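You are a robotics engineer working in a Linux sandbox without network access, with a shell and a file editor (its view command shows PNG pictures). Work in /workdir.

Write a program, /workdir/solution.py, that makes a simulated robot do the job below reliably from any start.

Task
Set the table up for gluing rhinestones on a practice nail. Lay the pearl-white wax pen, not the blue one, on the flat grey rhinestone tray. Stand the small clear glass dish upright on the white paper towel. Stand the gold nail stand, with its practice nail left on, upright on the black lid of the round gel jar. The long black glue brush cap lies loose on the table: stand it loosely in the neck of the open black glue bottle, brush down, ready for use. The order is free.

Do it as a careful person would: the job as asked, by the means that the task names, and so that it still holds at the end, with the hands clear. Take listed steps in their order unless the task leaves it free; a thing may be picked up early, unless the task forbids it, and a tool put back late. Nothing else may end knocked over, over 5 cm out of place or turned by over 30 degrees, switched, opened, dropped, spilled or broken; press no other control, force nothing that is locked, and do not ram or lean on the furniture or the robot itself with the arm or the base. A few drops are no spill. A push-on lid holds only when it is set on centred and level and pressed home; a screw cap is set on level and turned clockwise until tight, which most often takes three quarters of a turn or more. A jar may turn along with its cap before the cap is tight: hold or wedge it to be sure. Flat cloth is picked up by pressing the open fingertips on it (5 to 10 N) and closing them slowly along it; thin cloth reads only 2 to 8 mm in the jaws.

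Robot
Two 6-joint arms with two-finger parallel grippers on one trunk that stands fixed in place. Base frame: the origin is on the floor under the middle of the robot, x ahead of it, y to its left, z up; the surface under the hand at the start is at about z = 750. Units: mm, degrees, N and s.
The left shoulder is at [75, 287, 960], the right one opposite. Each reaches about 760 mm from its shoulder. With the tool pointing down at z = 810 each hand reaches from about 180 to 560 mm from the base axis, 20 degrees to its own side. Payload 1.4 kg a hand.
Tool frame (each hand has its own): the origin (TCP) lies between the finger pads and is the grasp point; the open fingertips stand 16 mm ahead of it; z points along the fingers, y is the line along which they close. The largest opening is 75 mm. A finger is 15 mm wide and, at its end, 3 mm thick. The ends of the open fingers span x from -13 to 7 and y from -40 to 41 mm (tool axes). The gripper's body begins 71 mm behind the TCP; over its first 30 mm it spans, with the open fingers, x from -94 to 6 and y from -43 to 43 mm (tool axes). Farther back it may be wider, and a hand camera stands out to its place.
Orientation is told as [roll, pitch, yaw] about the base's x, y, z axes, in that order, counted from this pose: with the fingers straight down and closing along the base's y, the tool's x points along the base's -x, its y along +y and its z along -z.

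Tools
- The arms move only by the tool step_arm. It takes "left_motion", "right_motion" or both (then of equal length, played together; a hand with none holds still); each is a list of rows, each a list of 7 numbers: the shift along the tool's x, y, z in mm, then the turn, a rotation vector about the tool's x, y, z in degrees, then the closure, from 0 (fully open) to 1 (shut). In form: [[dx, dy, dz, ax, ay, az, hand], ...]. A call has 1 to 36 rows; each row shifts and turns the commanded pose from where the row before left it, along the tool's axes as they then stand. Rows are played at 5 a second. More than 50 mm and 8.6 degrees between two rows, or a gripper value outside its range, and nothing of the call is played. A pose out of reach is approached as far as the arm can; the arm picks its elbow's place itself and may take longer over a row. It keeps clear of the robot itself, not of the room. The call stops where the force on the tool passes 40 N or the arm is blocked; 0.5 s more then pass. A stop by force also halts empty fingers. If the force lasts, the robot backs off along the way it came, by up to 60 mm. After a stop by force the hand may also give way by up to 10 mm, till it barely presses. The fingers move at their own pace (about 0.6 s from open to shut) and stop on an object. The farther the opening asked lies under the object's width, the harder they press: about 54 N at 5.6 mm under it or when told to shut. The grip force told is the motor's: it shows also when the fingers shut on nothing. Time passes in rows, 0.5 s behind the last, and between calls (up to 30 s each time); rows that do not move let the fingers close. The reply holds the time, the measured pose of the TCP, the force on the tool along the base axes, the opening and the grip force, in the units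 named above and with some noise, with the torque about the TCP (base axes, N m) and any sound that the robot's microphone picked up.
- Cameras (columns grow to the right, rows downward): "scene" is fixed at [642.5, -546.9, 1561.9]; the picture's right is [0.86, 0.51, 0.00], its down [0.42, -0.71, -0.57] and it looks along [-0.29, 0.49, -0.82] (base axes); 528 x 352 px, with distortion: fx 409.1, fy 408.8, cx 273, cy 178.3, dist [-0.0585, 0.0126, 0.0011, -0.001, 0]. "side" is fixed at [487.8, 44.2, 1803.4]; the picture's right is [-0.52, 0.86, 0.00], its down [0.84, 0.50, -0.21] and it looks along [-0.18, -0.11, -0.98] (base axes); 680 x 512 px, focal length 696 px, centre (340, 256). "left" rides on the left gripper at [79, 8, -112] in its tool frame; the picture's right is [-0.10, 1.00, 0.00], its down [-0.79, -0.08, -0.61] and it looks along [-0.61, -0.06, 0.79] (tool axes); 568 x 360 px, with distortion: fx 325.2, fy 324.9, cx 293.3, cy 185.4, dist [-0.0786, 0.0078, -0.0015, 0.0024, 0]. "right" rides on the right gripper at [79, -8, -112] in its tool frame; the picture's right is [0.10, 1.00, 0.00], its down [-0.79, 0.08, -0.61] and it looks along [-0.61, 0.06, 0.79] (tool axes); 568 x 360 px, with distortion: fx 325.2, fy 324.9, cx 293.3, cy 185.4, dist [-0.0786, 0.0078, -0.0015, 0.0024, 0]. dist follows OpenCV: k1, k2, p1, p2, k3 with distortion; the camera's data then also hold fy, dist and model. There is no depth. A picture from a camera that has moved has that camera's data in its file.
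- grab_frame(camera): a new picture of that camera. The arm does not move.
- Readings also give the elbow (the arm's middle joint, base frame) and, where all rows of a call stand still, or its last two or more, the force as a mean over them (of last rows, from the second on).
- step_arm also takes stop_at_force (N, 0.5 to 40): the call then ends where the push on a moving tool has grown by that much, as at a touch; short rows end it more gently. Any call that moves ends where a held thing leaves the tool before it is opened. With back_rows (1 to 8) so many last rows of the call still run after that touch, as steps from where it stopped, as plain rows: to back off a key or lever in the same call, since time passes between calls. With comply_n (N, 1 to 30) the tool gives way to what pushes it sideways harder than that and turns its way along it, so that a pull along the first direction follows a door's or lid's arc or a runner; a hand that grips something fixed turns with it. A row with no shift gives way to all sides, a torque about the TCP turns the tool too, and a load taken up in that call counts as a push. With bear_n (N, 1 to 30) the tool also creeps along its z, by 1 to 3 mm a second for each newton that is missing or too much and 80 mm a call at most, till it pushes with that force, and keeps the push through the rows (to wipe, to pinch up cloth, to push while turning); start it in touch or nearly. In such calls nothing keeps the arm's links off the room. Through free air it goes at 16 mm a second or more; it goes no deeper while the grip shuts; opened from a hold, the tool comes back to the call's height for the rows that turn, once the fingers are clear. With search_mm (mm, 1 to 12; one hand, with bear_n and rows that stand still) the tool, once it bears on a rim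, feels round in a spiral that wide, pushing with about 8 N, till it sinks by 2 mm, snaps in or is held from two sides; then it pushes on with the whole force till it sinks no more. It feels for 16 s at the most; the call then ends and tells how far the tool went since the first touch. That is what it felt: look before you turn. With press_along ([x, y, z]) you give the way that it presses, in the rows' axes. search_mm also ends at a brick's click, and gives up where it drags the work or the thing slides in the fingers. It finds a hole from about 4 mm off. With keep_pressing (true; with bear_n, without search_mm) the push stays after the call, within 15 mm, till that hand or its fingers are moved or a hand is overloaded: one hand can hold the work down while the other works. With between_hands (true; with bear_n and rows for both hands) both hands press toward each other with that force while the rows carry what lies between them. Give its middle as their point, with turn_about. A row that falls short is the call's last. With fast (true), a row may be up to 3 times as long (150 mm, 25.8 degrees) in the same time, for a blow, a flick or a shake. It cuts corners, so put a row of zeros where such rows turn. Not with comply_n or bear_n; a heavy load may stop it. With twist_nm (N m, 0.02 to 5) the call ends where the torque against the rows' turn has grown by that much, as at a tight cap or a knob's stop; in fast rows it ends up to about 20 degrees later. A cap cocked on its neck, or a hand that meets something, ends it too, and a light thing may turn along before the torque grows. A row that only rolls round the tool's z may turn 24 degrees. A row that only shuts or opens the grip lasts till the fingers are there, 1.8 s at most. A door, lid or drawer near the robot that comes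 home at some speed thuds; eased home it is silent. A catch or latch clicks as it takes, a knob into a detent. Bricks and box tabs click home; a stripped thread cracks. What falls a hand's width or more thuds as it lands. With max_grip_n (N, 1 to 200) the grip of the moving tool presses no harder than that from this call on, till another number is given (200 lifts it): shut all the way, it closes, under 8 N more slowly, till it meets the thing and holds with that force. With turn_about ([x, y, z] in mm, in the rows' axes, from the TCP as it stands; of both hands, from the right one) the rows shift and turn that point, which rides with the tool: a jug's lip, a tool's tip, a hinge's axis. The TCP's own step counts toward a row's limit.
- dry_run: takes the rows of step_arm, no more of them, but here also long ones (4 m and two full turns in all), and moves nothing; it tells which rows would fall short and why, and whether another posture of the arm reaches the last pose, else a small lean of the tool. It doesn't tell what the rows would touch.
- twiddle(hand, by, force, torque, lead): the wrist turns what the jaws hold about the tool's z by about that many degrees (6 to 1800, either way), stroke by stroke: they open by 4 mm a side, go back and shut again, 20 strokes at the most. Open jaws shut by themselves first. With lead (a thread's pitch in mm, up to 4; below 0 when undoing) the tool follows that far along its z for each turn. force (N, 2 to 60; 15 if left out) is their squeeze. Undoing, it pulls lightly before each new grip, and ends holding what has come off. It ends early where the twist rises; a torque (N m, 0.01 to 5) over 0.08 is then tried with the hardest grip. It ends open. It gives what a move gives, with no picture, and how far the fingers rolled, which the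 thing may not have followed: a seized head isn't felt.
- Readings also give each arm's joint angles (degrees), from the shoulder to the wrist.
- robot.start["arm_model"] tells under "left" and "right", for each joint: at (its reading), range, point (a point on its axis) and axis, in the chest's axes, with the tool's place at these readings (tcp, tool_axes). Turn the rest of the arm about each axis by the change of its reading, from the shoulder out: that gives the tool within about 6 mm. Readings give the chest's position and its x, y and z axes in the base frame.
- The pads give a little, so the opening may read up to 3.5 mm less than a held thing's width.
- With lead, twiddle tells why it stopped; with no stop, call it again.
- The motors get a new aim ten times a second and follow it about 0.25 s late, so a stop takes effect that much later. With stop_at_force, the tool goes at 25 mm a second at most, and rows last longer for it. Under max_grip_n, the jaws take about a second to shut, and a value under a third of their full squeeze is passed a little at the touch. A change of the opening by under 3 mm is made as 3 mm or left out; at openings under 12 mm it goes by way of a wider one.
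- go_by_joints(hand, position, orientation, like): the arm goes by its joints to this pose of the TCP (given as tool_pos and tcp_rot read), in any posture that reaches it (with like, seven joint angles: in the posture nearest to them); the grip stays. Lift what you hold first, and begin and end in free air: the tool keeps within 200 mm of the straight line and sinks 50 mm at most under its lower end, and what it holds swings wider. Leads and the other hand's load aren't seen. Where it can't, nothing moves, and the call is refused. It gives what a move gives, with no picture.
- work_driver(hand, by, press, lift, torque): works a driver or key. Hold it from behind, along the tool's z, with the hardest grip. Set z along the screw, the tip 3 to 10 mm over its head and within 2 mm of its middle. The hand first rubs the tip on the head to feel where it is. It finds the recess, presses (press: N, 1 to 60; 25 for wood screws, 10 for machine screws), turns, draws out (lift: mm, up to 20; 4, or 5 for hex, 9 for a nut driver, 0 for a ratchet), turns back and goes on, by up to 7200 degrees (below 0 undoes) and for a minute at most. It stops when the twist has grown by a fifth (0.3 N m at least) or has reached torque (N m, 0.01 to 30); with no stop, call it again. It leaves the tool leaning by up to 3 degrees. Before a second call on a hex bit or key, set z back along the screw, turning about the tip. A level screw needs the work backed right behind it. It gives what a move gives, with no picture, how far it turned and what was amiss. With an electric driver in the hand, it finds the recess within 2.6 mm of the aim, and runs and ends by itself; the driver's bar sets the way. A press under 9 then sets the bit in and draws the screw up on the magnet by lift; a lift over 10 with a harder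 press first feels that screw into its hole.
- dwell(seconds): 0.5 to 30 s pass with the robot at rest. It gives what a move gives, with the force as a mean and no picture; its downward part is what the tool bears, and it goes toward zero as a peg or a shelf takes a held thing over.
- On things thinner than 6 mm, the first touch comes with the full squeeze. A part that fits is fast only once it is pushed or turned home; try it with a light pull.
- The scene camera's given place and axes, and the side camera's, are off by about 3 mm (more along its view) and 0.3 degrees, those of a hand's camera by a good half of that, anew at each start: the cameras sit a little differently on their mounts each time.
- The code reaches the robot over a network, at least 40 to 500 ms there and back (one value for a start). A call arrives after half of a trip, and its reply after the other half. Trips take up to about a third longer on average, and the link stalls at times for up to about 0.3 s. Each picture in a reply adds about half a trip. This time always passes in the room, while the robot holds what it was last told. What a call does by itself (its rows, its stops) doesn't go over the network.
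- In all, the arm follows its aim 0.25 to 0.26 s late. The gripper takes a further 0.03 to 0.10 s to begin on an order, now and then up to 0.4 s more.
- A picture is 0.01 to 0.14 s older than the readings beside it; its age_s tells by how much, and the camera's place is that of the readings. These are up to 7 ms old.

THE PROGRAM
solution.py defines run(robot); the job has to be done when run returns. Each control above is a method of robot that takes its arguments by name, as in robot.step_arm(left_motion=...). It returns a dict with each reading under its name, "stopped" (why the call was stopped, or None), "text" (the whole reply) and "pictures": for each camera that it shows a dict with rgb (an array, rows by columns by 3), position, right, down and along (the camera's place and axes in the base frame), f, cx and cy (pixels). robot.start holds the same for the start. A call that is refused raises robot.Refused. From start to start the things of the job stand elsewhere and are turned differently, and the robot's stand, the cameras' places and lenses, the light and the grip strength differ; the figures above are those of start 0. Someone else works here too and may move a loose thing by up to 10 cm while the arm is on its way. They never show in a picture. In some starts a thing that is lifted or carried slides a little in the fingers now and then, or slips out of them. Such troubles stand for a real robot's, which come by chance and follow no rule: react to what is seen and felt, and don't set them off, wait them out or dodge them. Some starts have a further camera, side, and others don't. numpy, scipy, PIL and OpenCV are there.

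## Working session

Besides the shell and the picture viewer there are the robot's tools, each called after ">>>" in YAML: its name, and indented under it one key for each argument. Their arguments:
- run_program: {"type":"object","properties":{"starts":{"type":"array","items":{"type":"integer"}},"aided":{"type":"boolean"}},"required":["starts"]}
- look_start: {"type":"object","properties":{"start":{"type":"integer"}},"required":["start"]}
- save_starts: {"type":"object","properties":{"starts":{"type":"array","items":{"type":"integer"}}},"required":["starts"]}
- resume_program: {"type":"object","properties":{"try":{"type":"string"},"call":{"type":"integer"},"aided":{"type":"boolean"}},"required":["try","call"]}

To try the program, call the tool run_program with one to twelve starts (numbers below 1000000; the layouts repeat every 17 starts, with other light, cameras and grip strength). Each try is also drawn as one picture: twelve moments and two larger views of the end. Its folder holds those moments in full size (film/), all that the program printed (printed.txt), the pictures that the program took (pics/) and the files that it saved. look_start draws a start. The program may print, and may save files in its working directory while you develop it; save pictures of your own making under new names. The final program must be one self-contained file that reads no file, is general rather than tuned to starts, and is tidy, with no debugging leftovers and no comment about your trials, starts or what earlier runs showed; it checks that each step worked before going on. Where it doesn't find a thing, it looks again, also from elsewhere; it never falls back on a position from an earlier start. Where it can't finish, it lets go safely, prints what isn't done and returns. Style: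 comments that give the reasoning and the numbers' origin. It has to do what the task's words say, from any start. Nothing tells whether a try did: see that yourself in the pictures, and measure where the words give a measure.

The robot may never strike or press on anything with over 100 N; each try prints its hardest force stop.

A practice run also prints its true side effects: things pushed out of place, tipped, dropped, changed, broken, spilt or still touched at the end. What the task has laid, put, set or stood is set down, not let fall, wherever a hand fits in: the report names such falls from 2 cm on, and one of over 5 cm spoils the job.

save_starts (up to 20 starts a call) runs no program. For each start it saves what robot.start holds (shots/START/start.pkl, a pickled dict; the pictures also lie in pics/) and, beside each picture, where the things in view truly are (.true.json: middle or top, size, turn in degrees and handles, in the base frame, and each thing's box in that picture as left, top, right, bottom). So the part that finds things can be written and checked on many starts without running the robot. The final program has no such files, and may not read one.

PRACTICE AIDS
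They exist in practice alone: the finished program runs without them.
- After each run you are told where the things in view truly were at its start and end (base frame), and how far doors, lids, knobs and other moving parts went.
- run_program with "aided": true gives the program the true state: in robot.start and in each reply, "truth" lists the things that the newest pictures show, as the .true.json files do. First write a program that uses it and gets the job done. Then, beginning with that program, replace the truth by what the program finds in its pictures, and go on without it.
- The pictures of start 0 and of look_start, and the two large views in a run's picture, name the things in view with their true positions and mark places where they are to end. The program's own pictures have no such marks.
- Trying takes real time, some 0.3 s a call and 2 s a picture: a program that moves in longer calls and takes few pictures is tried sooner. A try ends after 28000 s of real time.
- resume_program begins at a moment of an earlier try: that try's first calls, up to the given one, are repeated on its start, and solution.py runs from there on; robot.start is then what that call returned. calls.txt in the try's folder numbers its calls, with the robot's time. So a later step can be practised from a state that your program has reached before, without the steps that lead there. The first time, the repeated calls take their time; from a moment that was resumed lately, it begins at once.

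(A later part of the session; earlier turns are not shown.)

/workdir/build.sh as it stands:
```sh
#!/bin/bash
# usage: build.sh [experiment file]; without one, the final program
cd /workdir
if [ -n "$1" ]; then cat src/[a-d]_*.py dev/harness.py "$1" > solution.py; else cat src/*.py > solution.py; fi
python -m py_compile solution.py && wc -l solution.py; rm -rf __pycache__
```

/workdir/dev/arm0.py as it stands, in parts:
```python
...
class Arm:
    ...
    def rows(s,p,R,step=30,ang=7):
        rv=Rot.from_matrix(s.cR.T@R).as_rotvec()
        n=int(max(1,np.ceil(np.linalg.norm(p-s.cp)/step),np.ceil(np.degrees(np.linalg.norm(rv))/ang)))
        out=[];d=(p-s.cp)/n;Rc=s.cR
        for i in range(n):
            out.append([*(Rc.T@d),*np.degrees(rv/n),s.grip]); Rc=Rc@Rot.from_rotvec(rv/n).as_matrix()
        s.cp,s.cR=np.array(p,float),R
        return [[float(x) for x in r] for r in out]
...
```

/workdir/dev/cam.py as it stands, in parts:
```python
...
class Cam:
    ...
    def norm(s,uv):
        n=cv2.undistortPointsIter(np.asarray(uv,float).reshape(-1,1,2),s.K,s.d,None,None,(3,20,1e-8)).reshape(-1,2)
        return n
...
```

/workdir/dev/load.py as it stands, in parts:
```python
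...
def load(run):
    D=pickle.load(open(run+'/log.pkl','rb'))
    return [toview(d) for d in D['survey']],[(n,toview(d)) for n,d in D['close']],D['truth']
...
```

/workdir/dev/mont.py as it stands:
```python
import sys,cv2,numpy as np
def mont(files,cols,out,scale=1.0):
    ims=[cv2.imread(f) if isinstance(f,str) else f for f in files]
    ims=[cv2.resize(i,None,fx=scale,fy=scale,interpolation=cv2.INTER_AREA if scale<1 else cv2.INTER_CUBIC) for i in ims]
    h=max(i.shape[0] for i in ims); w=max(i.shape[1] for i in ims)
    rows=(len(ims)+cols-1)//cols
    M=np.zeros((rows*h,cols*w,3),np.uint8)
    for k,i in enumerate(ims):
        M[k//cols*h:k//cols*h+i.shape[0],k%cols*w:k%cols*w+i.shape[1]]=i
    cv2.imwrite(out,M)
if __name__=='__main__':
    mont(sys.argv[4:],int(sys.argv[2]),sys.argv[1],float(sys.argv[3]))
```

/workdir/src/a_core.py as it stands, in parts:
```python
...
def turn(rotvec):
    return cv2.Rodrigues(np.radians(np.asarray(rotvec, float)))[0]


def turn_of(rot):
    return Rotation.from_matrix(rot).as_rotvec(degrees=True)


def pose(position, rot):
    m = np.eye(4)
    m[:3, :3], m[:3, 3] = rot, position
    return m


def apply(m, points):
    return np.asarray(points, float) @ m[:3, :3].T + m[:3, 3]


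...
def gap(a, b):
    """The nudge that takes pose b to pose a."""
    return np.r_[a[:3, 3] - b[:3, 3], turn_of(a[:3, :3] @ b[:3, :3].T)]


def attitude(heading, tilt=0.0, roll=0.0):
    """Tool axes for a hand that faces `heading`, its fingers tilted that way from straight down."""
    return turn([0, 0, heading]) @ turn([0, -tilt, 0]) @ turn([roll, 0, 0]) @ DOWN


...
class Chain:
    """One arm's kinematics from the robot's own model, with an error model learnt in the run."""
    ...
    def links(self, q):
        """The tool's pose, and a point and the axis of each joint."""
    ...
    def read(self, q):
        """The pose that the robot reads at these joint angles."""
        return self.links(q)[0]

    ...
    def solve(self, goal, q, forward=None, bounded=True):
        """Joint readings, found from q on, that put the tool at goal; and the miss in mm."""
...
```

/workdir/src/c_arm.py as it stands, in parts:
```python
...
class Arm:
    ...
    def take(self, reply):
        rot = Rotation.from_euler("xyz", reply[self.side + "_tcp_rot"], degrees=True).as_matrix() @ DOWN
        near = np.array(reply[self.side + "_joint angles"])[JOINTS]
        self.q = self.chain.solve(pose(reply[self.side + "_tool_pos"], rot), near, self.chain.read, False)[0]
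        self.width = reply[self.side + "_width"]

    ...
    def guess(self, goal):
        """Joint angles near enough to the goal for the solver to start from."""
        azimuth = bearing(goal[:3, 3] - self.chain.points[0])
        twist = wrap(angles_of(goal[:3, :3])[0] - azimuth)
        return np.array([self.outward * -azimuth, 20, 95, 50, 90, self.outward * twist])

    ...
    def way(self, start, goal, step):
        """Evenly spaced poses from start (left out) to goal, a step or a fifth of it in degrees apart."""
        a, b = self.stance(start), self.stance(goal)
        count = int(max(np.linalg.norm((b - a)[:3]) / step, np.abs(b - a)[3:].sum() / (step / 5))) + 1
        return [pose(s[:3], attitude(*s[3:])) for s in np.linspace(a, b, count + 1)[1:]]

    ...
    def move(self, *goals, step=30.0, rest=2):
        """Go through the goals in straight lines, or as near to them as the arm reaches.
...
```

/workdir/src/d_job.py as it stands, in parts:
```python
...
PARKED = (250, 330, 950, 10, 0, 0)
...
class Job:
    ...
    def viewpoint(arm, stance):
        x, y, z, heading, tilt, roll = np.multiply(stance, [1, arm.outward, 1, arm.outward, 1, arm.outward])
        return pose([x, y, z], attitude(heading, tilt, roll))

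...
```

View /workdir/v/a.png

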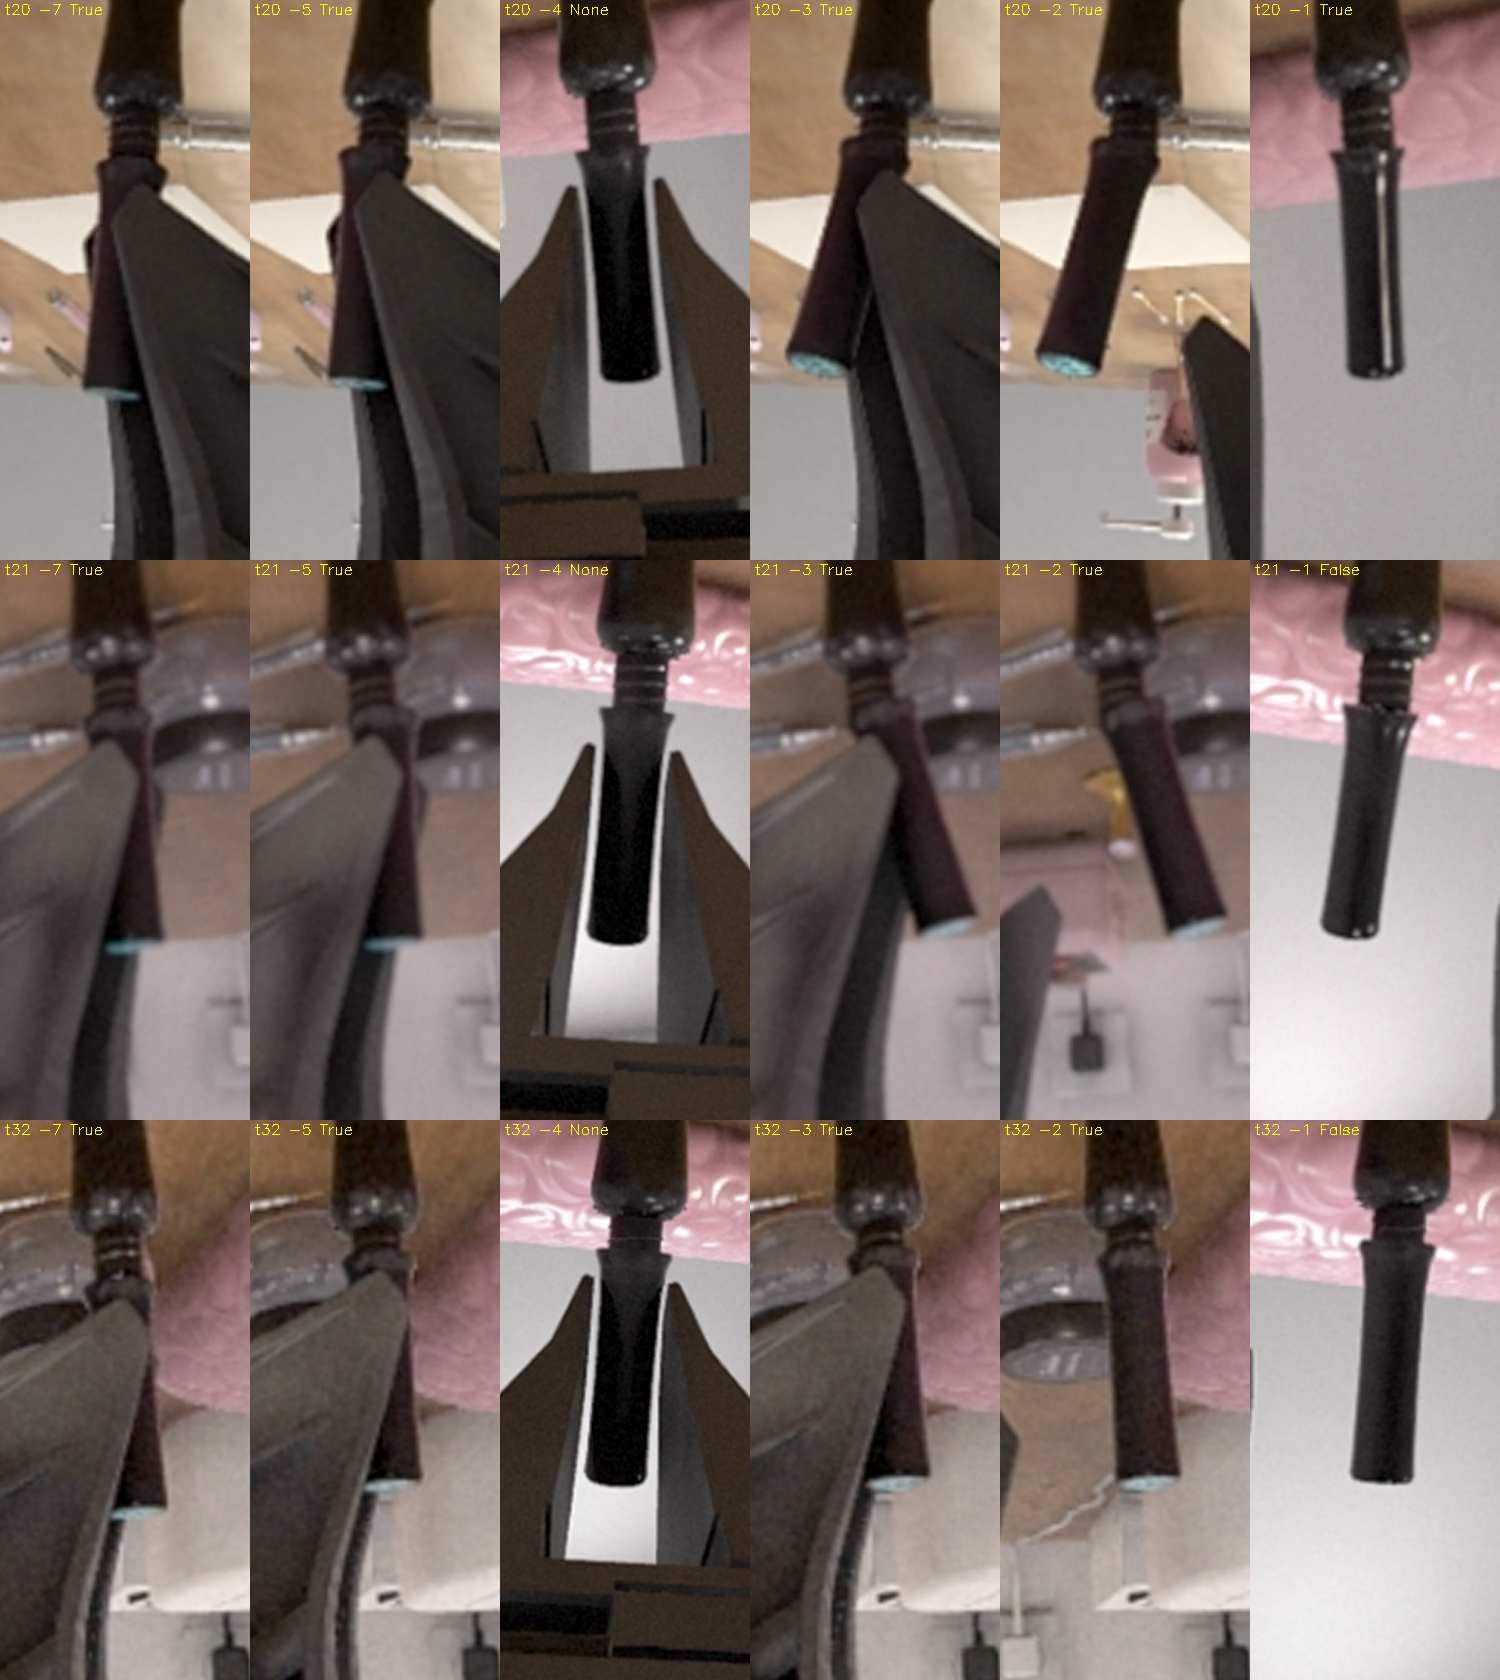

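```bash
cd /workdir; cat dev/fr1.py; cat > dev/fr2.py <<'E'
exec(open('/workdir/dev/load.py').read())
run,side,a,b=sys.argv[1],sys.argv[2],int(sys.argv[3]),int(sys.argv[4])
D=pickle.load(open(f'runs/{run}/log.pkl','rb'))
class F: start=D['start']
arm=Arm(F,side); cmd=arm.chain.read(arm.q); aim=arm.q; p0=None
for i,(n,kw,r) in enumerate(D['log'][:b]):
    if n!='step_arm' or side+'_motion' not in kw: continue
    c0,q0,a0=cmd,arm.q,aim; h0=arm.chain.read(arm.q)
    for row in kw[side+'_motion']: cmd=cmd@pose(row[:3],turn(row[3:6]))
    arm.take(r); aim=arm.chain.solve(cmd,arm.q,arm.chain.read,False)[0]
    if i>=a:
        h=arm.chain.read(arm.q); p0=h if p0 is None else p0
        print(i+1,'pos',gap(h,p0)[:3],'dcmd',aim-a0,'dq',arm.q-q0,'lead',aim-arm.q)
print(arm.q)
E
grep holder runs/012_start21/notes.txt; python dev/fr2.py 012_start21 left 208 240
```

```text
exec(open('/workdir/dev/load.py').read())
class Fake:
    def __init__(s,start): s.start=start
def trace(run):
    D=pickle.load(open(f'runs/{run}/log.pkl','rb')); out={}
    for side in ('left','right'):
        a=Arm(Fake(D['start']),side); cmd=a.chain.read(a.q); qc=a.q.copy(); rows=[]
        for i,(n,kw,r) in enumerate(D['log']):
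            if n!='step_arm': continue
            m=kw.get(side+'_motion'); path=[qc]
            for row in m or []:
                cmd=cmd@pose(row[:3],turn(row[3:6])); 
                if np.abs(row[:6]).max()>1e-9: qc=a.chain.solve(cmd,qc,a.chain.read,False)[0]; path.append(qc)
            q0=a.q.copy(); a.take(r)
            rows.append(dict(i=i,own=m is not None,q0=q0,q=a.q.copy(),path=np.array(path),cmd=cmd,read=a.chain.read(a.q),f=np.array(r[side+'_ft_force']),n=len(m or []),rest=sum(np.abs(x[:6]).max()<1e-9 for x in map(np.array,m or []))))
        out[side]=rows
    return out
if __name__=='__main__':
    T=trace(sys.argv[1])
    for r in T[sys.argv[2]]:
        if r['own'] and int(sys.argv[3])<=r['i']<int(sys.argv[4]):
            p=r['path']; print(r['i'],r['n'],'dcmd',p[-1]-p[0],'dq',r['q']-r['q0'],'lead',p[-1]-r['q'],gap(r['cmd'],r['read'])[:3],'z',round(r['read'][2,3],1),'F',r['f'])
[101|7] holder right 15
223 pos [ 0.00  0.00  0.00] dcmd [ 0.00 -0.00  0.00 -0.00  0.00  0.00] dq [ 0.03  0.00  0.12 -0.10 -0.00  0.09] lead [-0.03  0.28 -0.26  0.26 -0.48 -0.06]
240 pos [-0.40  0.20 -0.60] dcmd [ 0.00 -0.00  0.00 -0.00  0.00  0.00] dq [ 0.00 -0.04  0.20 -0.12 -0.01  0.05] lead [-0.03  0.31 -0.45  0.38 -0.47 -0.12]
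[ 34.26  49.24  65.50  41.17  56.62 -57.63]
```

```bash
cd /workdir; python dev/fr2.py 012_start21 right 208 253 | cut -c1-190
```

```text
209 pos [ 0.00  0.00  0.00] dcmd [-0.20  0.32  0.56 -0.67 -0.09 -0.18] dq [-0.18  0.13  0.30 -0.26 -0.47 -0.06] lead [ 0.09  0.80  0.26 -1.06  0.24 -0.13]
210 pos [ 0.00  0.00 -0.10] dcmd [-0.09  0.14  0.06 -0.41  0.06 -0.14] dq [-0.00  0.02  0.00 -0.03  0.00  0.00] lead [-0.00  0.91  0.32 -1.44  0.30 -0.26]
211 pos [ 0.10 -0.40 -0.20] dcmd [-0.09  0.13  0.01 -0.05  0.06 -0.05] dq [-0.06  0.01  0.02 -0.03 -0.05 -0.08] lead [-0.03  1.03  0.31 -1.46  0.40 -0.24]
212 pos [-0.10 -0.50 -1.10] dcmd [ 0.04  0.12  0.00 -0.01  0.08 -0.02] dq [-0.01  0.14  0.01 -0.05 -0.01  0.01] lead [ 0.02  1.01  0.31 -1.42  0.50 -0.27]
213 pos [-0.20 -0.50 -1.10] dcmd [ 0.05  0.03 -0.09  0.05  0.09 -0.03] dq [ 0.01 -0.01  0.02 -0.01  0.01  0.00] lead [ 0.05  1.05  0.19 -1.36  0.58 -0.30]
214 pos [ 0.10 -0.30 -1.50] dcmd [ 0.03  0.03 -0.13 -0.00  0.08 -0.03] dq [ 0.09  0.20 -0.02 -0.26  0.16 -0.24] lead [-0.01  0.89  0.07 -1.11  0.50 -0.09]
215 pos [ 1.30 -0.50 -0.30] dcmd [-0.05 -0.22 -0.05 -0.17  0.05  0.12] dq [ 0.05  0.05 -0.02 -0.41  0.36  0.01] lead [-0.10  0.62  0.04 -0.87  0.19  0.01]
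216 pos [ 0.70 -0.20 -0.70] dcmd [ 0.04 -0.07  0.28 -0.21 -0.04  0.17] dq [ 0.11  0.04  0.11 -0.14  0.11  0.01] lead [-0.17  0.52  0.21 -0.94  0.05  0.18]
217 pos [ 0.30 -0.90 -1.20] dcmd [-0.08 -0.16  0.07 -0.13 -0.21  0.06] dq [-0.11 -0.02  0.11  0.00 -0.11  0.01] lead [-0.14  0.37  0.17 -1.08 -0.04  0.23]
218 pos [ 0.70 -1.30 -0.90] dcmd [ 0.03 -0.20 -0.21 -0.07 -0.04  0.04] dq [-0.13 -0.05 -0.05  0.09 -0.13  0.03] lead [ 0.02  0.21  0.01 -1.23  0.05  0.24]
219 pos [ 0.60  0.50 -0.10] dcmd [ 0.23 -0.11 -0.10  0.02  0.15  0.04] dq [ 0.26 -0.02 -0.03 -0.15  0.08 -0.05] lead [-0.01  0.13 -0.06 -1.07  0.13  0.33]
220 pos [ 0.90 -1.10 -0.10] dcmd [-0.28  0.05  0.13 -0.18 -0.16  0.02] dq [-0.22 -0.05  0.08 -0.03 -0.01 -0.01] lead [-0.08  0.22 -0.01 -1.22 -0.02  0.35]
221 pos [ 0.80 -0.60 -0.20] dcmd [ 0.18  0.14 -0.04 -0.04  0.09  0.06] dq [ 0.05  0.04 -0.02 -0.02 -0.04 -0.02] lead [ 0.05  0.32 -0.03 -1.23  0.11  0.43]
222 pos [ 0.80 -0.60 -0.20] dcmd [ 0.04  0.06  0.00 -0.01  0.05  0.05] dq [ 0.00  0.00  0.00  0.00  0.00  0.00] lead [ 0.09  0.38 -0.03 -1.25  0.16  0.48]
226 pos [ 0.10 -0.80 -0.50] dcmd [-0.02  0.08  0.39 -0.19 -0.00  0.04] dq [ 0.04 -0.03  0.18 -0.15  0.10  0.15] lead [ 0.03  0.49  0.17 -1.28  0.05  0.37]
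227 pos [-0.20 -1.30 -0.80] dcmd [-0.07  0.06  0.04 -0.08 -0.11  0.00] dq [-0.06  0.01  0.13 -0.14 -0.06 -0.03] lead [ 0.03  0.54  0.09 -1.23 -0.00  0.40]
228 pos [-0.30 -0.80 -0.70] dcmd [ 0.04  0.02 -0.19 -0.06 -0.01  0.02] dq [ 0.10  0.04  0.04 -0.18  0.10  0.03] lead [-0.03  0.52 -0.14 -1.12 -0.11  0.38]
229 pos [ 0.60 -0.50  0.30] dcmd [-0.13 -0.00 -0.18 -0.15 -0.15 -0.01] dq [-0.13  0.03 -0.01 -0.35 -0.25  0.16] lead [-0.03  0.49 -0.31 -0.92 -0.00  0.20]
230 pos [ 1.70 -0.30  2.30] dcmd [-0.02  0.10  0.11 -0.20  0.06 -0.16] dq [-0.09 -0.10  0.05 -0.47 -0.15 -0.07] lead [ 0.04  0.69 -0.25 -0.65  0.20  0.11]
231 pos [ 1.90  0.20  1.50] dcmd [ 0.10  0.16  0.45 -0.29  0.07 -0.08] dq [ 0.10  0.30 -0.00 -0.39  0.12 -0.06] lead [ 0.04  0.54  0.21 -0.55  0.16  0.10]
232 pos [ 0.50 -1.10 -0.10] dcmd [-0.05  0.02  0.26 -0.14  0.07 -0.05] dq [-0.13  0.05  0.35 -0.20 -0.13 -0.03] lead [ 0.12  0.52  0.12 -0.49  0.36  0.07]
233 pos [ 0.10 -0.10  0.10] dcmd [ 0.13 -0.25 -0.28  0.40  0.07  0.02] dq [ 0.22 -0.05 -0.02  0.08  0.21  0.05] lead [ 0.04  0.31 -0.14 -0.17  0.22  0.04]
234 pos [ 0.10 -1.50 -0.70] dcmd [-0.20 -0.15 -0.24  0.23 -0.06 -0.12] dq [-0.21 -0.03 -0.06  0.39 -0.11 -0.05] lead [ 0.05  0.19 -0.32 -0.33  0.27 -0.03]
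235 pos [-0.70 -0.40 -0.60] dcmd [ 0.20 -0.26 -0.11  0.24  0.06  0.04] dq [ 0.21 -0.22 -0.15  0.68  0.08  0.05] lead [ 0.04  0.15 -0.28 -0.77  0.25 -0.03]
236 pos [ 0.70 -1.20 -0.60] dcmd [-0.21  0.04 -0.13 -0.11 -0.05 -0.12] dq [-0.21  0.19 -0.16 -0.14 -0.10 -0.02] lead [ 0.05 -0.00 -0.25 -0.74  0.31 -0.13]
237 pos [ 1.00  0.20  0.60] dcmd [ 0.20 -0.27  0.02 -0.09  0.06  0.01] dq [ 0.23 -0.09 -0.10  0.00  0.16 -0.10] lead [ 0.02 -0.18 -0.13 -0.84  0.21 -0.02]
238 pos [ 1.40 -1.00  0.50] dcmd [-0.19  0.05  0.37 -0.23 -0.07  0.01] dq [-0.21  0.01  0.03 -0.05 -0.11 -0.00] lead [ 0.04 -0.14  0.21 -1.02  0.25 -0.00]
239 pos [ 0.00 -0.20 -0.20] dcmd [ 0.21  0.02  0.19 -0.20  0.06  0.12] dq [ 0.16 -0.02  0.19 -0.08 -0.05 -0.01] lead [ 0.10 -0.11  0.21 -1.14  0.35  0.12]
243 pos [ 0.00 -0.40 -0.20] dcmd [ 0.02  0.10 -0.31 -0.04  0.06  0.10] dq [ 0.02 -0.01  0.01  0.01  0.12  0.01] lead [ 0.10  0.00 -0.11 -1.19  0.29  0.21]
244 pos [ 0.50 -0.80 -0.00] dcmd [ 0.05  0.10 -0.29  0.01  0.04  0.03] dq [-0.13 -0.01 -0.07  0.07 -0.14  0.03] lead [ 0.28  0.11 -0.33 -1.24  0.47  0.22]
245 pos [ 0.60 -0.80  0.10] dcmd [ 0.07  0.12 -0.04  0.03  0.09  0.04] dq [-0.01 -0.01 -0.03  0.04 -0.01 -0.00] lead [ 0.36  0.25 -0.35 -1.25  0.57  0.26]
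246 pos [ 0.10  0.40 -0.00] dcmd [ 0.07  0.15 -0.03  0.02  0.10  0.04] dq [ 0.21  0.02  0.00 -0.02  0.09  0.05] lead [ 0.23  0.38 -0.38 -1.21  0.58  0.25]
247 pos [ 1.40 -0.00  1.00] dcmd [-0.13  0.10 -0.03 -0.01  0.02 -0.01] dq [ 0.01  0.00 -0.17 -0.01  0.32 -0.02] lead [ 0.09  0.47 -0.24 -1.21  0.28  0.26]
248 pos [ 1.60  0.40  0.90] dcmd [ 0.04  0.78  0.55 -0.64 -0.05  0.03] dq [ 0.06  0.22  0.14 -0.66  0.07  0.03] lead [ 0.07  1.03  0.17 -1.19  0.17  0.26]
249 pos [ 0.60 -0.20 -1.60] dcmd [-0.06  0.46  0.31 -0.53 -0.15  0.01] dq [-0.03  0.47  0.36 -0.83 -0.02 -0.01] lead [ 0.03  1.02  0.12 -0.89  0.05  0.28]
250 pos [ 1.80  0.10 -1.70] dcmd [-0.02  0.54  0.01 -0.56 -0.11  0.02] dq [-0.04  0.41 -0.01 -0.81 -0.03  0.01] lead [ 0.05  1.15  0.14 -0.65 -0.03  0.29]
251 pos [ 2.80  0.60 -1.40] dcmd [ 0.06  0.41  0.27 -0.42 -0.05  0.02] dq [ 0.02  0.35  0.07 -0.93  0.03  0.02] lead [ 0.09  1.21  0.34 -0.13 -0.11  0.30]
252 pos [ 2.30  1.00 -1.70] dcmd [ 0.03  0.27  0.15 -0.33 -0.08  0.02] dq [ 0.07  0.15  0.22 -0.58 -0.03 -0.00] lead [ 0.06  1.33  0.26  0.11 -0.17  0.32]
[ 24.31  21.35 145.13 -51.61  96.81   4.11]
```

```bash
cd /workdir; cat > dev/e7.py <<'E'
def experiment(robot, keep):
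    job = Job(robot); out = keep['dry'] = []
    rng = np.random.default_rng(int(robot.start['left_tool_pos'][0] * 10))
    for arm in job.arms: arm.move(job.viewpoint(arm, PARKED), step=40)
    n = 0
    while n < 260:
        arm = job.arms[n % 2]
        goal = pose([rng.uniform(220, 420), rng.uniform(-250, 250), rng.uniform(770, 900)], attitude(rng.uniform(-100, 100), rng.choice([60, 60, 60, 30, 0, -30])))
        q, miss = arm.chain.solve(goal, arm.guess(goal), arm.chain.read)
        if miss > 0.5: continue
        _, pts, _ = arm.chain.links(q)
        if np.linalg.norm(pts[3:, :2], axis=1).min() > 270: continue
        n += 1
        a = arm.chain.read(arm.aim); rows = []
        for m in arm.way(a, goal, 45)[:36]:
            s = np.linalg.inv(a) @ m; a = m
            rows.append([*map(float, np.r_[s[:3, 3], turn_of(s[:3, :3])]), 0])
        try: r = robot.dry_run(**{arm.side + '_motion': rows})
        except robot.Refused as e: r = dict(text='REFUSED ' + str(e))
        out.append((arm.side, goal, q, len(rows), r))
    print(out[0][-1])
E
./build.sh dev/e7.py
```

```text
1350 solution.py
```

>>> run_program:
  starts: [19,20]
  aided: true

```text
start 19: the program ran to its end; ended at 54 s after 262 calls; force stops 0; side effects: none; picture: runs/013_start19/film.png
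truly, at the start (base frame, mm): pearl wax pen middle [343.0, 60.0, 755.0], turned 13.0 degrees; rhinestone tray middle [380.0, 170.0, 754.0], turned 90.0 degrees; dappen dish middle [424.0, 299.0, 764.0], turned -122.0 degrees; paper towel middle [519.0, 161.0, 751.0], its own corners [[556.0, 231.0, 750.0], [556.0, 231.0, 751.0], [591.0, 127.0, 751.0], [591.0, 127.0, 750.0]], 53% lying open; gold nail stand middle [450.0, -320.0, 768.0], turned 90.0 degrees; gel jar lid middle [496.0, -184.0, 789.0], turned 90.0 degrees; glue brush cap middle [418.0, -20.0, 759.0], turned 90.0 degrees; nail glue bottle middle [359.0, -73.0, 778.0], turned -55.0 degrees; primer brush cap middle [383.0, -225.0, 787.0], turned 98.0 degrees; primer bottle middle [383.0, -225.0, 774.0], turned 98.0 degrees; nail drill handpiece middle [315.0, 247.0, 766.0], turned 90.0 degrees; cotton swab middle [336.0, -229.0, 752.0], turned -168.0 degrees; liner brush middle [424.0, -169.0, 755.0], turned 23.0 degrees; handpiece cradle middle [315.0, 250.0, 761.0], turned 90.0 degrees; blue wax pen middle [383.0, -244.0, 756.0], turned -173.0 degrees; builder gel jar middle [496.0, -184.0, 770.0], turned 90.0 degrees
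truly, at the end (base frame, mm): pearl wax pen middle [343.0, 60.0, 755.0], turned 13.0 degrees; rhinestone tray middle [380.0, 170.0, 754.0], turned 90.0 degrees; dappen dish middle [424.0, 299.0, 764.0], turned -122.0 degrees; paper towel middle [519.0, 161.0, 751.0], its own corners [[556.0, 231.0, 750.0], [556.0, 231.0, 751.0], [591.0, 127.0, 751.0], [591.0, 127.0, 750.0]], 53% lying open; gold nail stand middle [450.0, -320.0, 768.0], turned 90.0 degrees; gel jar lid middle [496.0, -184.0, 789.0], turned 90.0 degrees; glue brush cap middle [418.0, -20.0, 759.0], turned 90.0 degrees; nail glue bottle middle [359.0, -73.0, 778.0], turned -55.0 degrees; sanding band middle [315.0, 331.0, 766.0], turned to -0.0 degrees (shut 0.0, open 360.0); direction slider middle [353.0, -440.0, 825.0], slid to 0.0 (shut 0.0, open 14.0); nail drill handpiece middle [315.0, 247.0, 766.0], turned 90.0 degrees; drill power switch middle [394.0, -432.0, 822.0], turned to -13.0 degrees (shut -13.0, open 13.0); handpiece cradle middle [315.0, 250.0, 761.0], turned 90.0 degrees; primer brush cap middle [383.0, -225.0, 787.0], turned 98.0 degrees; cherry brush cap middle [415.0, 385.0, 789.0], turned 76.0 degrees; cotton swab middle [336.0, -229.0, 752.0], turned -168.0 degrees
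truly, parts that move: sanding band turns from 0 (shut) to 360 (open) degrees: -0 at the start, -0 to -0 on the way, -0 at the end; direction slider slides from 0 (shut) to 14 (open) mm: 0 at the start, 0 to 0 on the way, 0 at the end; drill power switch turns from -13 (shut) to 13 (open) degrees: -13 at the start, -13 to -13 on the way, -13 at the end
stone tray', 'centre': [380.0, 170.0, 754.0], 'size': [90.0, 62.0, 8.0], 'yaw': 90.0, 'tilt': 0, 'foot_top_z': [750.0, 758.0]}, {'name': 'dappen dish', 'centre': [424.0, 299.0, 764.0], 'size': [43.0, 41.0, 28.0], 'yaw': -122.0, 'tilt': 0, 'foot_top_z': [750.0, 778.0]}, {'name': 'paper towel', 'centre': [519.0, 161.0, 751.0], 'corners': [[442.0, 193.0, 750.0], [478.0, 88.0, 750.0], [591.0, 127.0, 750.0], [556.0, 231.0, 750.0]], 'top_z': 752.0, 'own_corners': [[556.0, 231.0, 750.0], [556.0, 231.0, 751.0], [591.0, 127.0, 751.0], [591.0, 127.0, 750.0]], 'lies_open': 0.53}, {'name': 'gold nail stand', 'centre': [450.0, -320.0, 768.0], 'size': [32.0, 32.0, 36.0], 'yaw': 90.0, 'tilt': 0, 'foot_top_z': [750.0, 786.0]}, {'name': 'gel jar lid', 'centre': [496.0, -184.0, 789.0], 'size': [51.0, 51.0, 13.0], 'yaw': 90.0, 'tilt': 0, 'foot_top_z': [782.0, 795.0]}, {'name': 'glue brush cap', 'centre': [418.0, -20.0, 759.0], 'size': [18.0, 18.0, 95.0], 'yaw': 90.0, 'tilt': 90, 'foot_top_z': [750.0, 768.0]}, {'name': 'nail glue bottle', 'centre': [359.0, -73.0, 778.0], 'size': [27.0, 27.0, 57.0], 'yaw': -55.0, 'tilt': 0, 'foot_top_z': [750.0, 807.0]}, {'name': 'sanding band', 'centre': [315.0, 331.0, 766.0], 'moves': 'turns', 'axis': [0.0, 1.0, 0.0], 'pivot': [315.0, 314.0, 766.0], 'now': -0.0, 'shut_open': [0.0, 360.0]}, {'name': 'direction slider', 'centre': [353.0, -440.0, 825.0], 'handles': [[353.0, -440.0, 826.0]], 'moves': 'slides',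 'axis': [0.0, 1.0, 0.0], 'now': 0.0, 'shut_open': [0.0, 14.0]}, {'name': 'nail drill handpiece', 'centre': [315.0, 247.0, 766.0], 'size': [134.0, 19.0, 19.0], 'yaw': 90.0, 'tilt': 1, 'foot_top_z': [757.0, 776.0]}, {'name': 'drill power switch', 'centre': [394.0, -432.0, 822.0], 'handles': [[394.0, -432.0, 826.0]], 'moves': 'turns', 'axis': [0.0, -1.0, 0.0], 'pivot': [393.0, -432.0, 821.0], 'now': -13.0, 'shut_open': [-13.0, 13.0]}, {'name': 'handpiece cradle', 'centre': [315.0, 250.0, 761.0], 'size': [75.0, 40.0, 22.0], 'yaw': 90.0, 'tilt': 0, 'foot_top_z': [750.0, 772.0]}, {'name': 'primer brush cap', 'centre': [383.0, -225.0, 787.0], 'size': [16.0, 16.0, 62.0], 'yaw': 98.0, 'tilt': 0, 'foot_top_z': [756.0, 818.0]}, {'name': 'cherry brush cap', 'centre': [415.0, 385.0, 789.0], 'size': [19.0, 18.0, 66.0], 'yaw': 76.0, 'tilt': 0, 'foot_top_z': [756.0, 822.0]}, {'name': 'cotton swab', 'centre': [336.0, -229.0, 752.0], 'size': [74.0, 5.0, 5.0], 'yaw': -168.0, 'tilt': 0, 'foot_top_z': [750.0, 755.0]}], 'pictures': {}}
real 71 cpu 13 calls 262

start 20: the program ran to its end; ended at 65 s after 262 calls; force stops 0; side effects: none; picture: runs/013_start20/film.png
truly, at the start (base frame, mm): pearl wax pen middle [428.0, 31.0, 755.0], turned 174.0 degrees; rhinestone tray middle [379.0, 147.0, 754.0], turned 81.0 degrees; dappen dish middle [338.0, 377.0, 764.0], turned 126.0 degrees; paper towel middle [519.0, 161.0, 751.0], its own corners [[556.0, 231.0, 750.0], [556.0, 231.0, 751.0], [591.0, 127.0, 751.0], [591.0, 127.0, 750.0]], 53% lying open; gold nail stand middle [450.0, -320.0, 768.0], turned 90.0 degrees; gel jar lid middle [496.0, -184.0, 789.0], turned 90.0 degrees; glue brush cap middle [418.0, -20.0, 759.0], turned 90.0 degrees; nail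 glue bottle middle [472.0, -76.0, 778.0], turned -97.0 degrees; primer brush cap middle [383.0, -225.0, 787.0], turned 98.0 degrees; nail drill handpiece middle [315.0, 247.0, 766.0], turned 90.0 degrees; large blue rhinestone middle [369.0, 165.0, 755.0], turned -20.0 degrees; handpiece cradle middle [315.0, 250.0, 761.0], turned 90.0 degrees; primer bottle middle [383.0, -225.0, 774.0], turned 98.0 degrees; liner brush middle [424.0, -169.0, 755.0], turned 23.0 degrees; cotton swab middle [336.0, -229.0, 752.0], turned -168.0 degrees; blue wax pen middle [383.0, -244.0, 756.0], turned -173.0 degrees
truly, at the end (base frame, mm): pearl wax pen middle [428.0, 31.0, 755.0], turned 174.0 degrees; rhinestone tray middle [379.0, 147.0, 754.0], turned 81.0 degrees; dappen dish middle [338.0, 377.0, 764.0], turned 126.0 degrees; paper towel middle [519.0, 161.0, 751.0], its own corners [[556.0, 231.0, 750.0], [556.0, 231.0, 751.0], [591.0, 127.0, 751.0], [591.0, 127.0, 750.0]], 53% lying open; gold nail stand middle [450.0, -320.0, 768.0], turned 90.0 degrees; gel jar lid middle [496.0, -184.0, 789.0], turned 90.0 degrees; glue brush cap middle [418.0, -20.0, 759.0], turned 90.0 degrees; nail glue bottle middle [472.0, -76.0, 778.0], turned -97.0 degrees; direction slider middle [353.0, -440.0, 825.0], slid to 0.0 (shut 0.0, open 14.0); sanding band middle [315.0, 331.0, 766.0], turned to -0.0 degrees (shut 0.0, open 360.0); nail drill handpiece middle [315.0, 247.0, 766.0], turned 90.0 degrees; drill power switch middle [394.0, -432.0, 822.0], turned to -13.0 degrees (shut -13.0, open 13.0); handpiece cradle middle [315.0, 250.0, 761.0], turned 90.0 degrees; cherry brush cap middle [415.0, 385.0, 789.0], turned 76.0 degrees; primer brush cap middle [383.0, -225.0, 787.0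], turned 98.0 degrees; cotton swab middle [336.0, -229.0, 752.0], turned -168.0 degrees
truly, parts that move: sanding band turns from 0 (shut) to 360 (open) degrees: -0 at the start, -0 to -0 on the way, -0 at the end; direction slider slides from 0 (shut) to 14 (open) mm: 0 at the start, 0 to 0 on the way, 0 at the end; drill power switch turns from -13 (shut) to 13 (open) degrees: -13 at the start, -13 to -13 on the way, -13 at the end
estone tray', 'centre': [379.0, 147.0, 754.0], 'size': [90.0, 62.0, 8.0], 'yaw': 81.0, 'tilt': 0, 'foot_top_z': [750.0, 758.0]}, {'name': 'dappen dish', 'centre': [338.0, 377.0, 764.0], 'size': [43.0, 41.0, 28.0], 'yaw': 126.0, 'tilt': 0, 'foot_top_z': [750.0, 778.0]}, {'name': 'paper towel', 'centre': [519.0, 161.0, 751.0], 'corners': [[442.0, 193.0, 750.0], [478.0, 88.0, 750.0], [591.0, 127.0, 750.0], [556.0, 231.0, 750.0]], 'top_z': 752.0, 'own_corners': [[556.0, 231.0, 750.0], [556.0, 231.0, 751.0], [591.0, 127.0, 751.0], [591.0, 127.0, 750.0]], 'lies_open': 0.53}, {'name': 'gold nail stand', 'centre': [450.0, -320.0, 768.0], 'size': [32.0, 32.0, 36.0], 'yaw': 90.0, 'tilt': 0, 'foot_top_z': [750.0, 786.0]}, {'name': 'gel jar lid', 'centre': [496.0, -184.0, 789.0], 'size': [51.0, 51.0, 13.0], 'yaw': 90.0, 'tilt': 0, 'foot_top_z': [782.0, 795.0]}, {'name': 'glue brush cap', 'centre': [418.0, -20.0, 759.0], 'size': [18.0, 18.0, 95.0], 'yaw': 90.0, 'tilt': 90, 'foot_top_z': [750.0, 768.0]}, {'name': 'nail glue bottle', 'centre': [472.0, -76.0, 778.0], 'size': [27.0, 27.0, 57.0], 'yaw': -97.0, 'tilt': 0, 'foot_top_z': [750.0, 807.0]}, {'name': 'direction slider', 'centre': [353.0, -440.0, 825.0], 'handles': [[353.0, -440.0, 826.0]], 'moves': 'slides', 'axis': [0.0, 1.0, 0.0], 'now': 0.0, 'shut_open': [0.0, 14.0]}, {'name': 'sanding band',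 'centre': [315.0, 331.0, 766.0], 'moves': 'turns', 'axis': [0.0, 1.0, 0.0], 'pivot': [315.0, 314.0, 766.0], 'now': -0.0, 'shut_open': [0.0, 360.0]}, {'name': 'nail drill handpiece', 'centre': [315.0, 247.0, 766.0], 'size': [134.0, 19.0, 19.0], 'yaw': 90.0, 'tilt': 1, 'foot_top_z': [757.0, 776.0]}, {'name': 'drill power switch', 'centre': [394.0, -432.0, 822.0], 'handles': [[394.0, -432.0, 826.0]], 'moves': 'turns', 'axis': [0.0, -1.0, 0.0], 'pivot': [393.0, -432.0, 821.0], 'now': -13.0, 'shut_open': [-13.0, 13.0]}, {'name': 'handpiece cradle', 'centre': [315.0, 250.0, 761.0], 'size': [75.0, 40.0, 22.0], 'yaw': 90.0, 'tilt': 0, 'foot_top_z': [750.0, 772.0]}, {'name': 'cherry brush cap', 'centre': [415.0, 385.0, 789.0], 'size': [19.0, 18.0, 66.0], 'yaw': 76.0, 'tilt': 0, 'foot_top_z': [756.0, 822.0]}, {'name': 'primer brush cap', 'centre': [383.0, -225.0, 787.0], 'size': [16.0, 16.0, 62.0], 'yaw': 98.0, 'tilt': 0, 'foot_top_z': [756.0, 818.0]}, {'name': 'cotton swab', 'centre': [336.0, -229.0, 752.0], 'size': [74.0, 5.0, 5.0], 'yaw': -168.0, 'tilt': 0, 'foot_top_z': [750.0, 755.0]}], 'pictures': {}}
real 78 cpu 13 calls 262
```

```bash
cd /workdir; cat > dev/t_dry.py <<'E'
exec(open('/workdir/dev/load.py').read())
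import re,collections
rows=[]
for run in ('013_start19','013_start20'):
    D=pickle.load(open(f'runs/{run}/log.pkl','rb'))
    C={s:Chain(D['start'],s) for s in ('left','right')}
    print(D['start']['chest position'], C['left'].points)
    k=0
    for side,goal,q,n,r in D['dry']:
        t=r['text']
        if k<2 or ('body' in t and k<6): print(t[:400]); k+=1
        why=re.findall(r'row (\d+): ([^;]*); short by ([\d.]+)',t)
        _,pts,_=C[side].links(q)
        rows.append((why[-1][1] if why else 'ok',side,goal,q,pts,t))
print(collections.Counter(r[0] for r in rows))
im=np.full((700,1400,3),255,'u1')
for why,side,goal,q,pts,t in rows:
    col=(0,160,0) if why=='ok' else (0,0,255) if 'body' in why else (255,0,0)
    for k,p in enumerate((pts[3],apply(goal,[0,0,-190]))):
        cv2.circle(im,(int(350+700*k-p[1]*1.2),int(500-p[0]*1.6)),3,col,-1)
for k in (0,1):
    for r in (100,150,200,250): cv2.ellipse(im,(350+700*k,500),(int(r*1.2),int(r*1.6)),0,0,360,(180,180,180))
cv2.imwrite('v/a.png',im)
pickle.dump(rows,open('/tmp/dry.pkl','wb'))
E
python dev/t_dry.py
```

```text
[0.2, 0.1, 960.0] [[   60.08   300.12   919.10]
 [   77.28   289.93   960.00]
 [  134.40   256.35  1215.60]
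 [  350.95   129.14  1239.10]
 [  385.16   109.05  1165.20]
 [  351.05   128.74  1129.80]]
left hand would fall short: row 10, 11, 12, 13, 14 (row 10: the arm would meet the robot's body; short by 37.0 mm and 4.0 degrees; no clear posture reaches the last pose from here)
every row is in reach
left hand would fall short: row 11, 12, 13 (row 11: the arm would meet the robot's body; short by 10.0 mm and 1.0 degrees; no clear posture reaches the last pose from here; it does with the tool turned by [-6.0, 5.0, -13.0] degrees about the base axes)
right hand would fall short: row 17, 18 (row 17: the arm would meet the robot's body; short by 24.0 mm and 5.0 degrees; no clear posture reaches the last pose from here; it does with the tool turned by [-10.0, 7.0, 9.0] degrees about the base axes)
right hand would fall short: row 8, 9, 10 (row 8: the arm would meet the robot's body; short by 12.0 mm and 2.0 degrees; no clear posture reaches the last pose from here; it does with the tool turned by [-7.0, 29.0, 0.0] degrees about the base axes)
right hand would fall short: row 11, 12, 13 (row 11: the arm would meet the robot's body; short by 6.0 mm and 1.0 degrees; no clear posture reaches the last pose from here; it does with the tool turned by [-3.0, 11.0, 9.0] degrees about the base axes)
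[-0.0, -0.1, 960.0] [[   59.88   299.92   919.10]
 [   77.68   290.83   960.00]
 [  112.19   273.24  1221.10]
 [  336.44   159.23  1238.90]
 [  372.04   141.15  1165.20]
 [  337.04   159.03  1129.60]]
left hand would fall short: row 7 (row 7: the arm would meet the robot's body; short by 24.0 mm and 3.0 degrees; no clear posture reaches the last pose from here; it does with the tool turned by [-13.0, 5.0, -5.0] degrees about the base axes)
right hand would fall short: row 13, 14, 15, 16, 17, 18 (row 13: the arm would meet the robot's body; short by 28.0 mm and 5.0 degrees; no clear posture reaches the last pose from here; it does with the tool turned by [-10.0, 7.0, 9.0] degrees about the base axes)
left hand would fall short: row 8 (row 8: the arm would meet the robot's body; short by 39.0 mm and 7.0 degrees; no clear posture reaches the last pose from here; it does with the tool turned by [-3.0, 15.0, 0.0] degrees about the base axes)
right hand would fall short: row 9, 10, 11 (row 9: the arm would meet the robot's body; short by 41.0 mm and 6.0 degrees; no clear posture reaches the last pose from here)
right hand would fall short: row 10, 11 (row 10: the arm would meet the robot's body; short by 30.0 mm and 6.0 degrees; no clear posture reaches the last pose from here; it does with the tool turned by [-10.0, 28.0, 0.0] degrees about the base axes)
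left hand would fall short: row 11 (row 11: the arm would meet the robot's body; short by 36.0 mm and 5.0 degrees; no clear posture reaches the last pose from here; it does with the tool turned by [0.0, 12.0, -9.0] degrees about the base axes)
Counter({'ok': 288, "the arm would meet the robot's body": 232})
```

View /workdir/v/a.png

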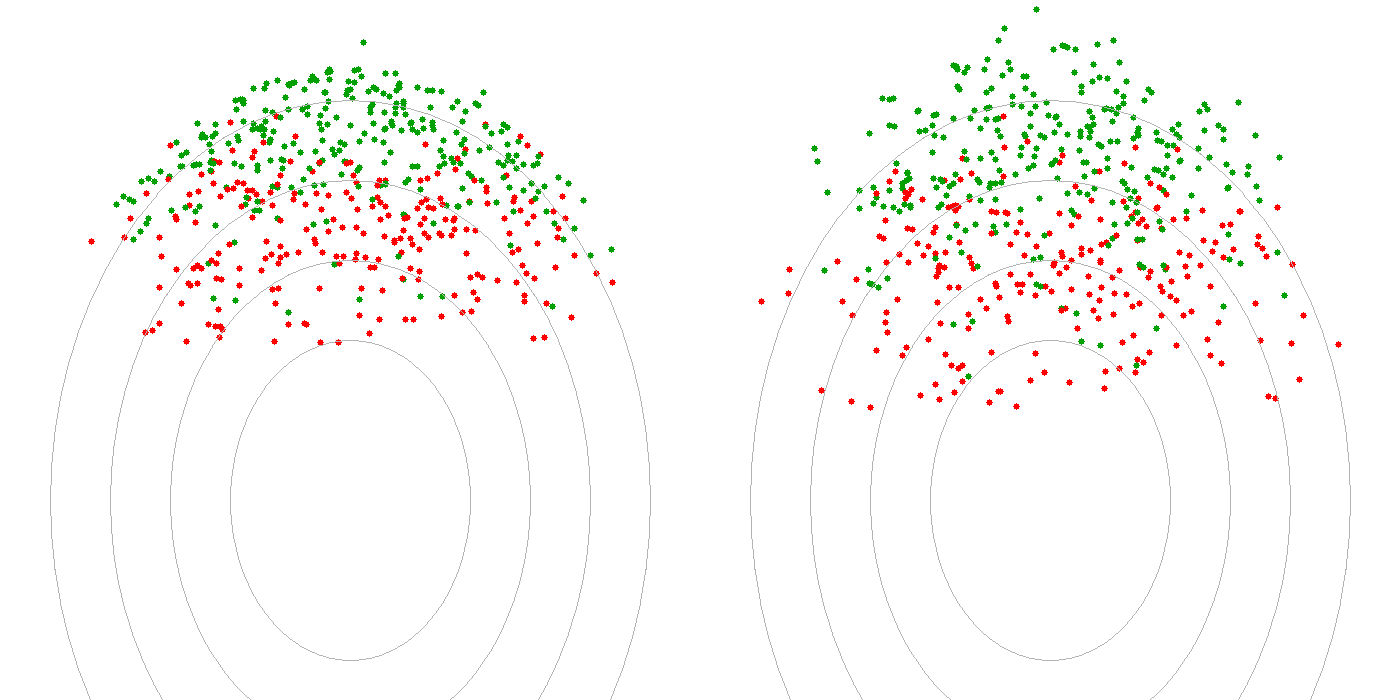

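```bash
cd /workdir; cat > dev/t_dry2.py <<'E'
exec(open('/workdir/dev/load.py').read())
import re
rows=pickle.load(open('/tmp/dry.pkl','rb'))
im=np.full((900,1500,3),255,'u1')
for why,side,goal,q,pts,t in rows:
    last='no clear posture' in t
    col=(0,160,0) if why=='ok' else (0,0,255) if last else (255,0,0)
    s=1 if side=='left' else -1
    feats=[(q[2],pts[3][0]),(q[2],pts[5][0]),(q[2],q[1]),(pts[3][0],pts[3][2]-850),(q[0]*s*0+q[0]+60,q[2]),(q[2],q[3]+150)]
    for k,(a,b) in enumerate(feats):
        sx=[(100,170),(100,170),(100,170),(80,300),(40,160),(100,170)][k]; sy=[(80,300),(80,300),(-30,60),(0,350),(100,170),(60,250)][k]
        cv2.circle(im,(int(500*(k%3)+(a-sx[0])/(sx[1]-sx[0])*480),int(450*(k//3)+440-(b-sy[0])/(sy[1]-sy[0])*430)),3,col,-1)
cv2.imwrite('v/a.png',im)
E
python dev/t_dry2.py
```

```text
(no output)
```

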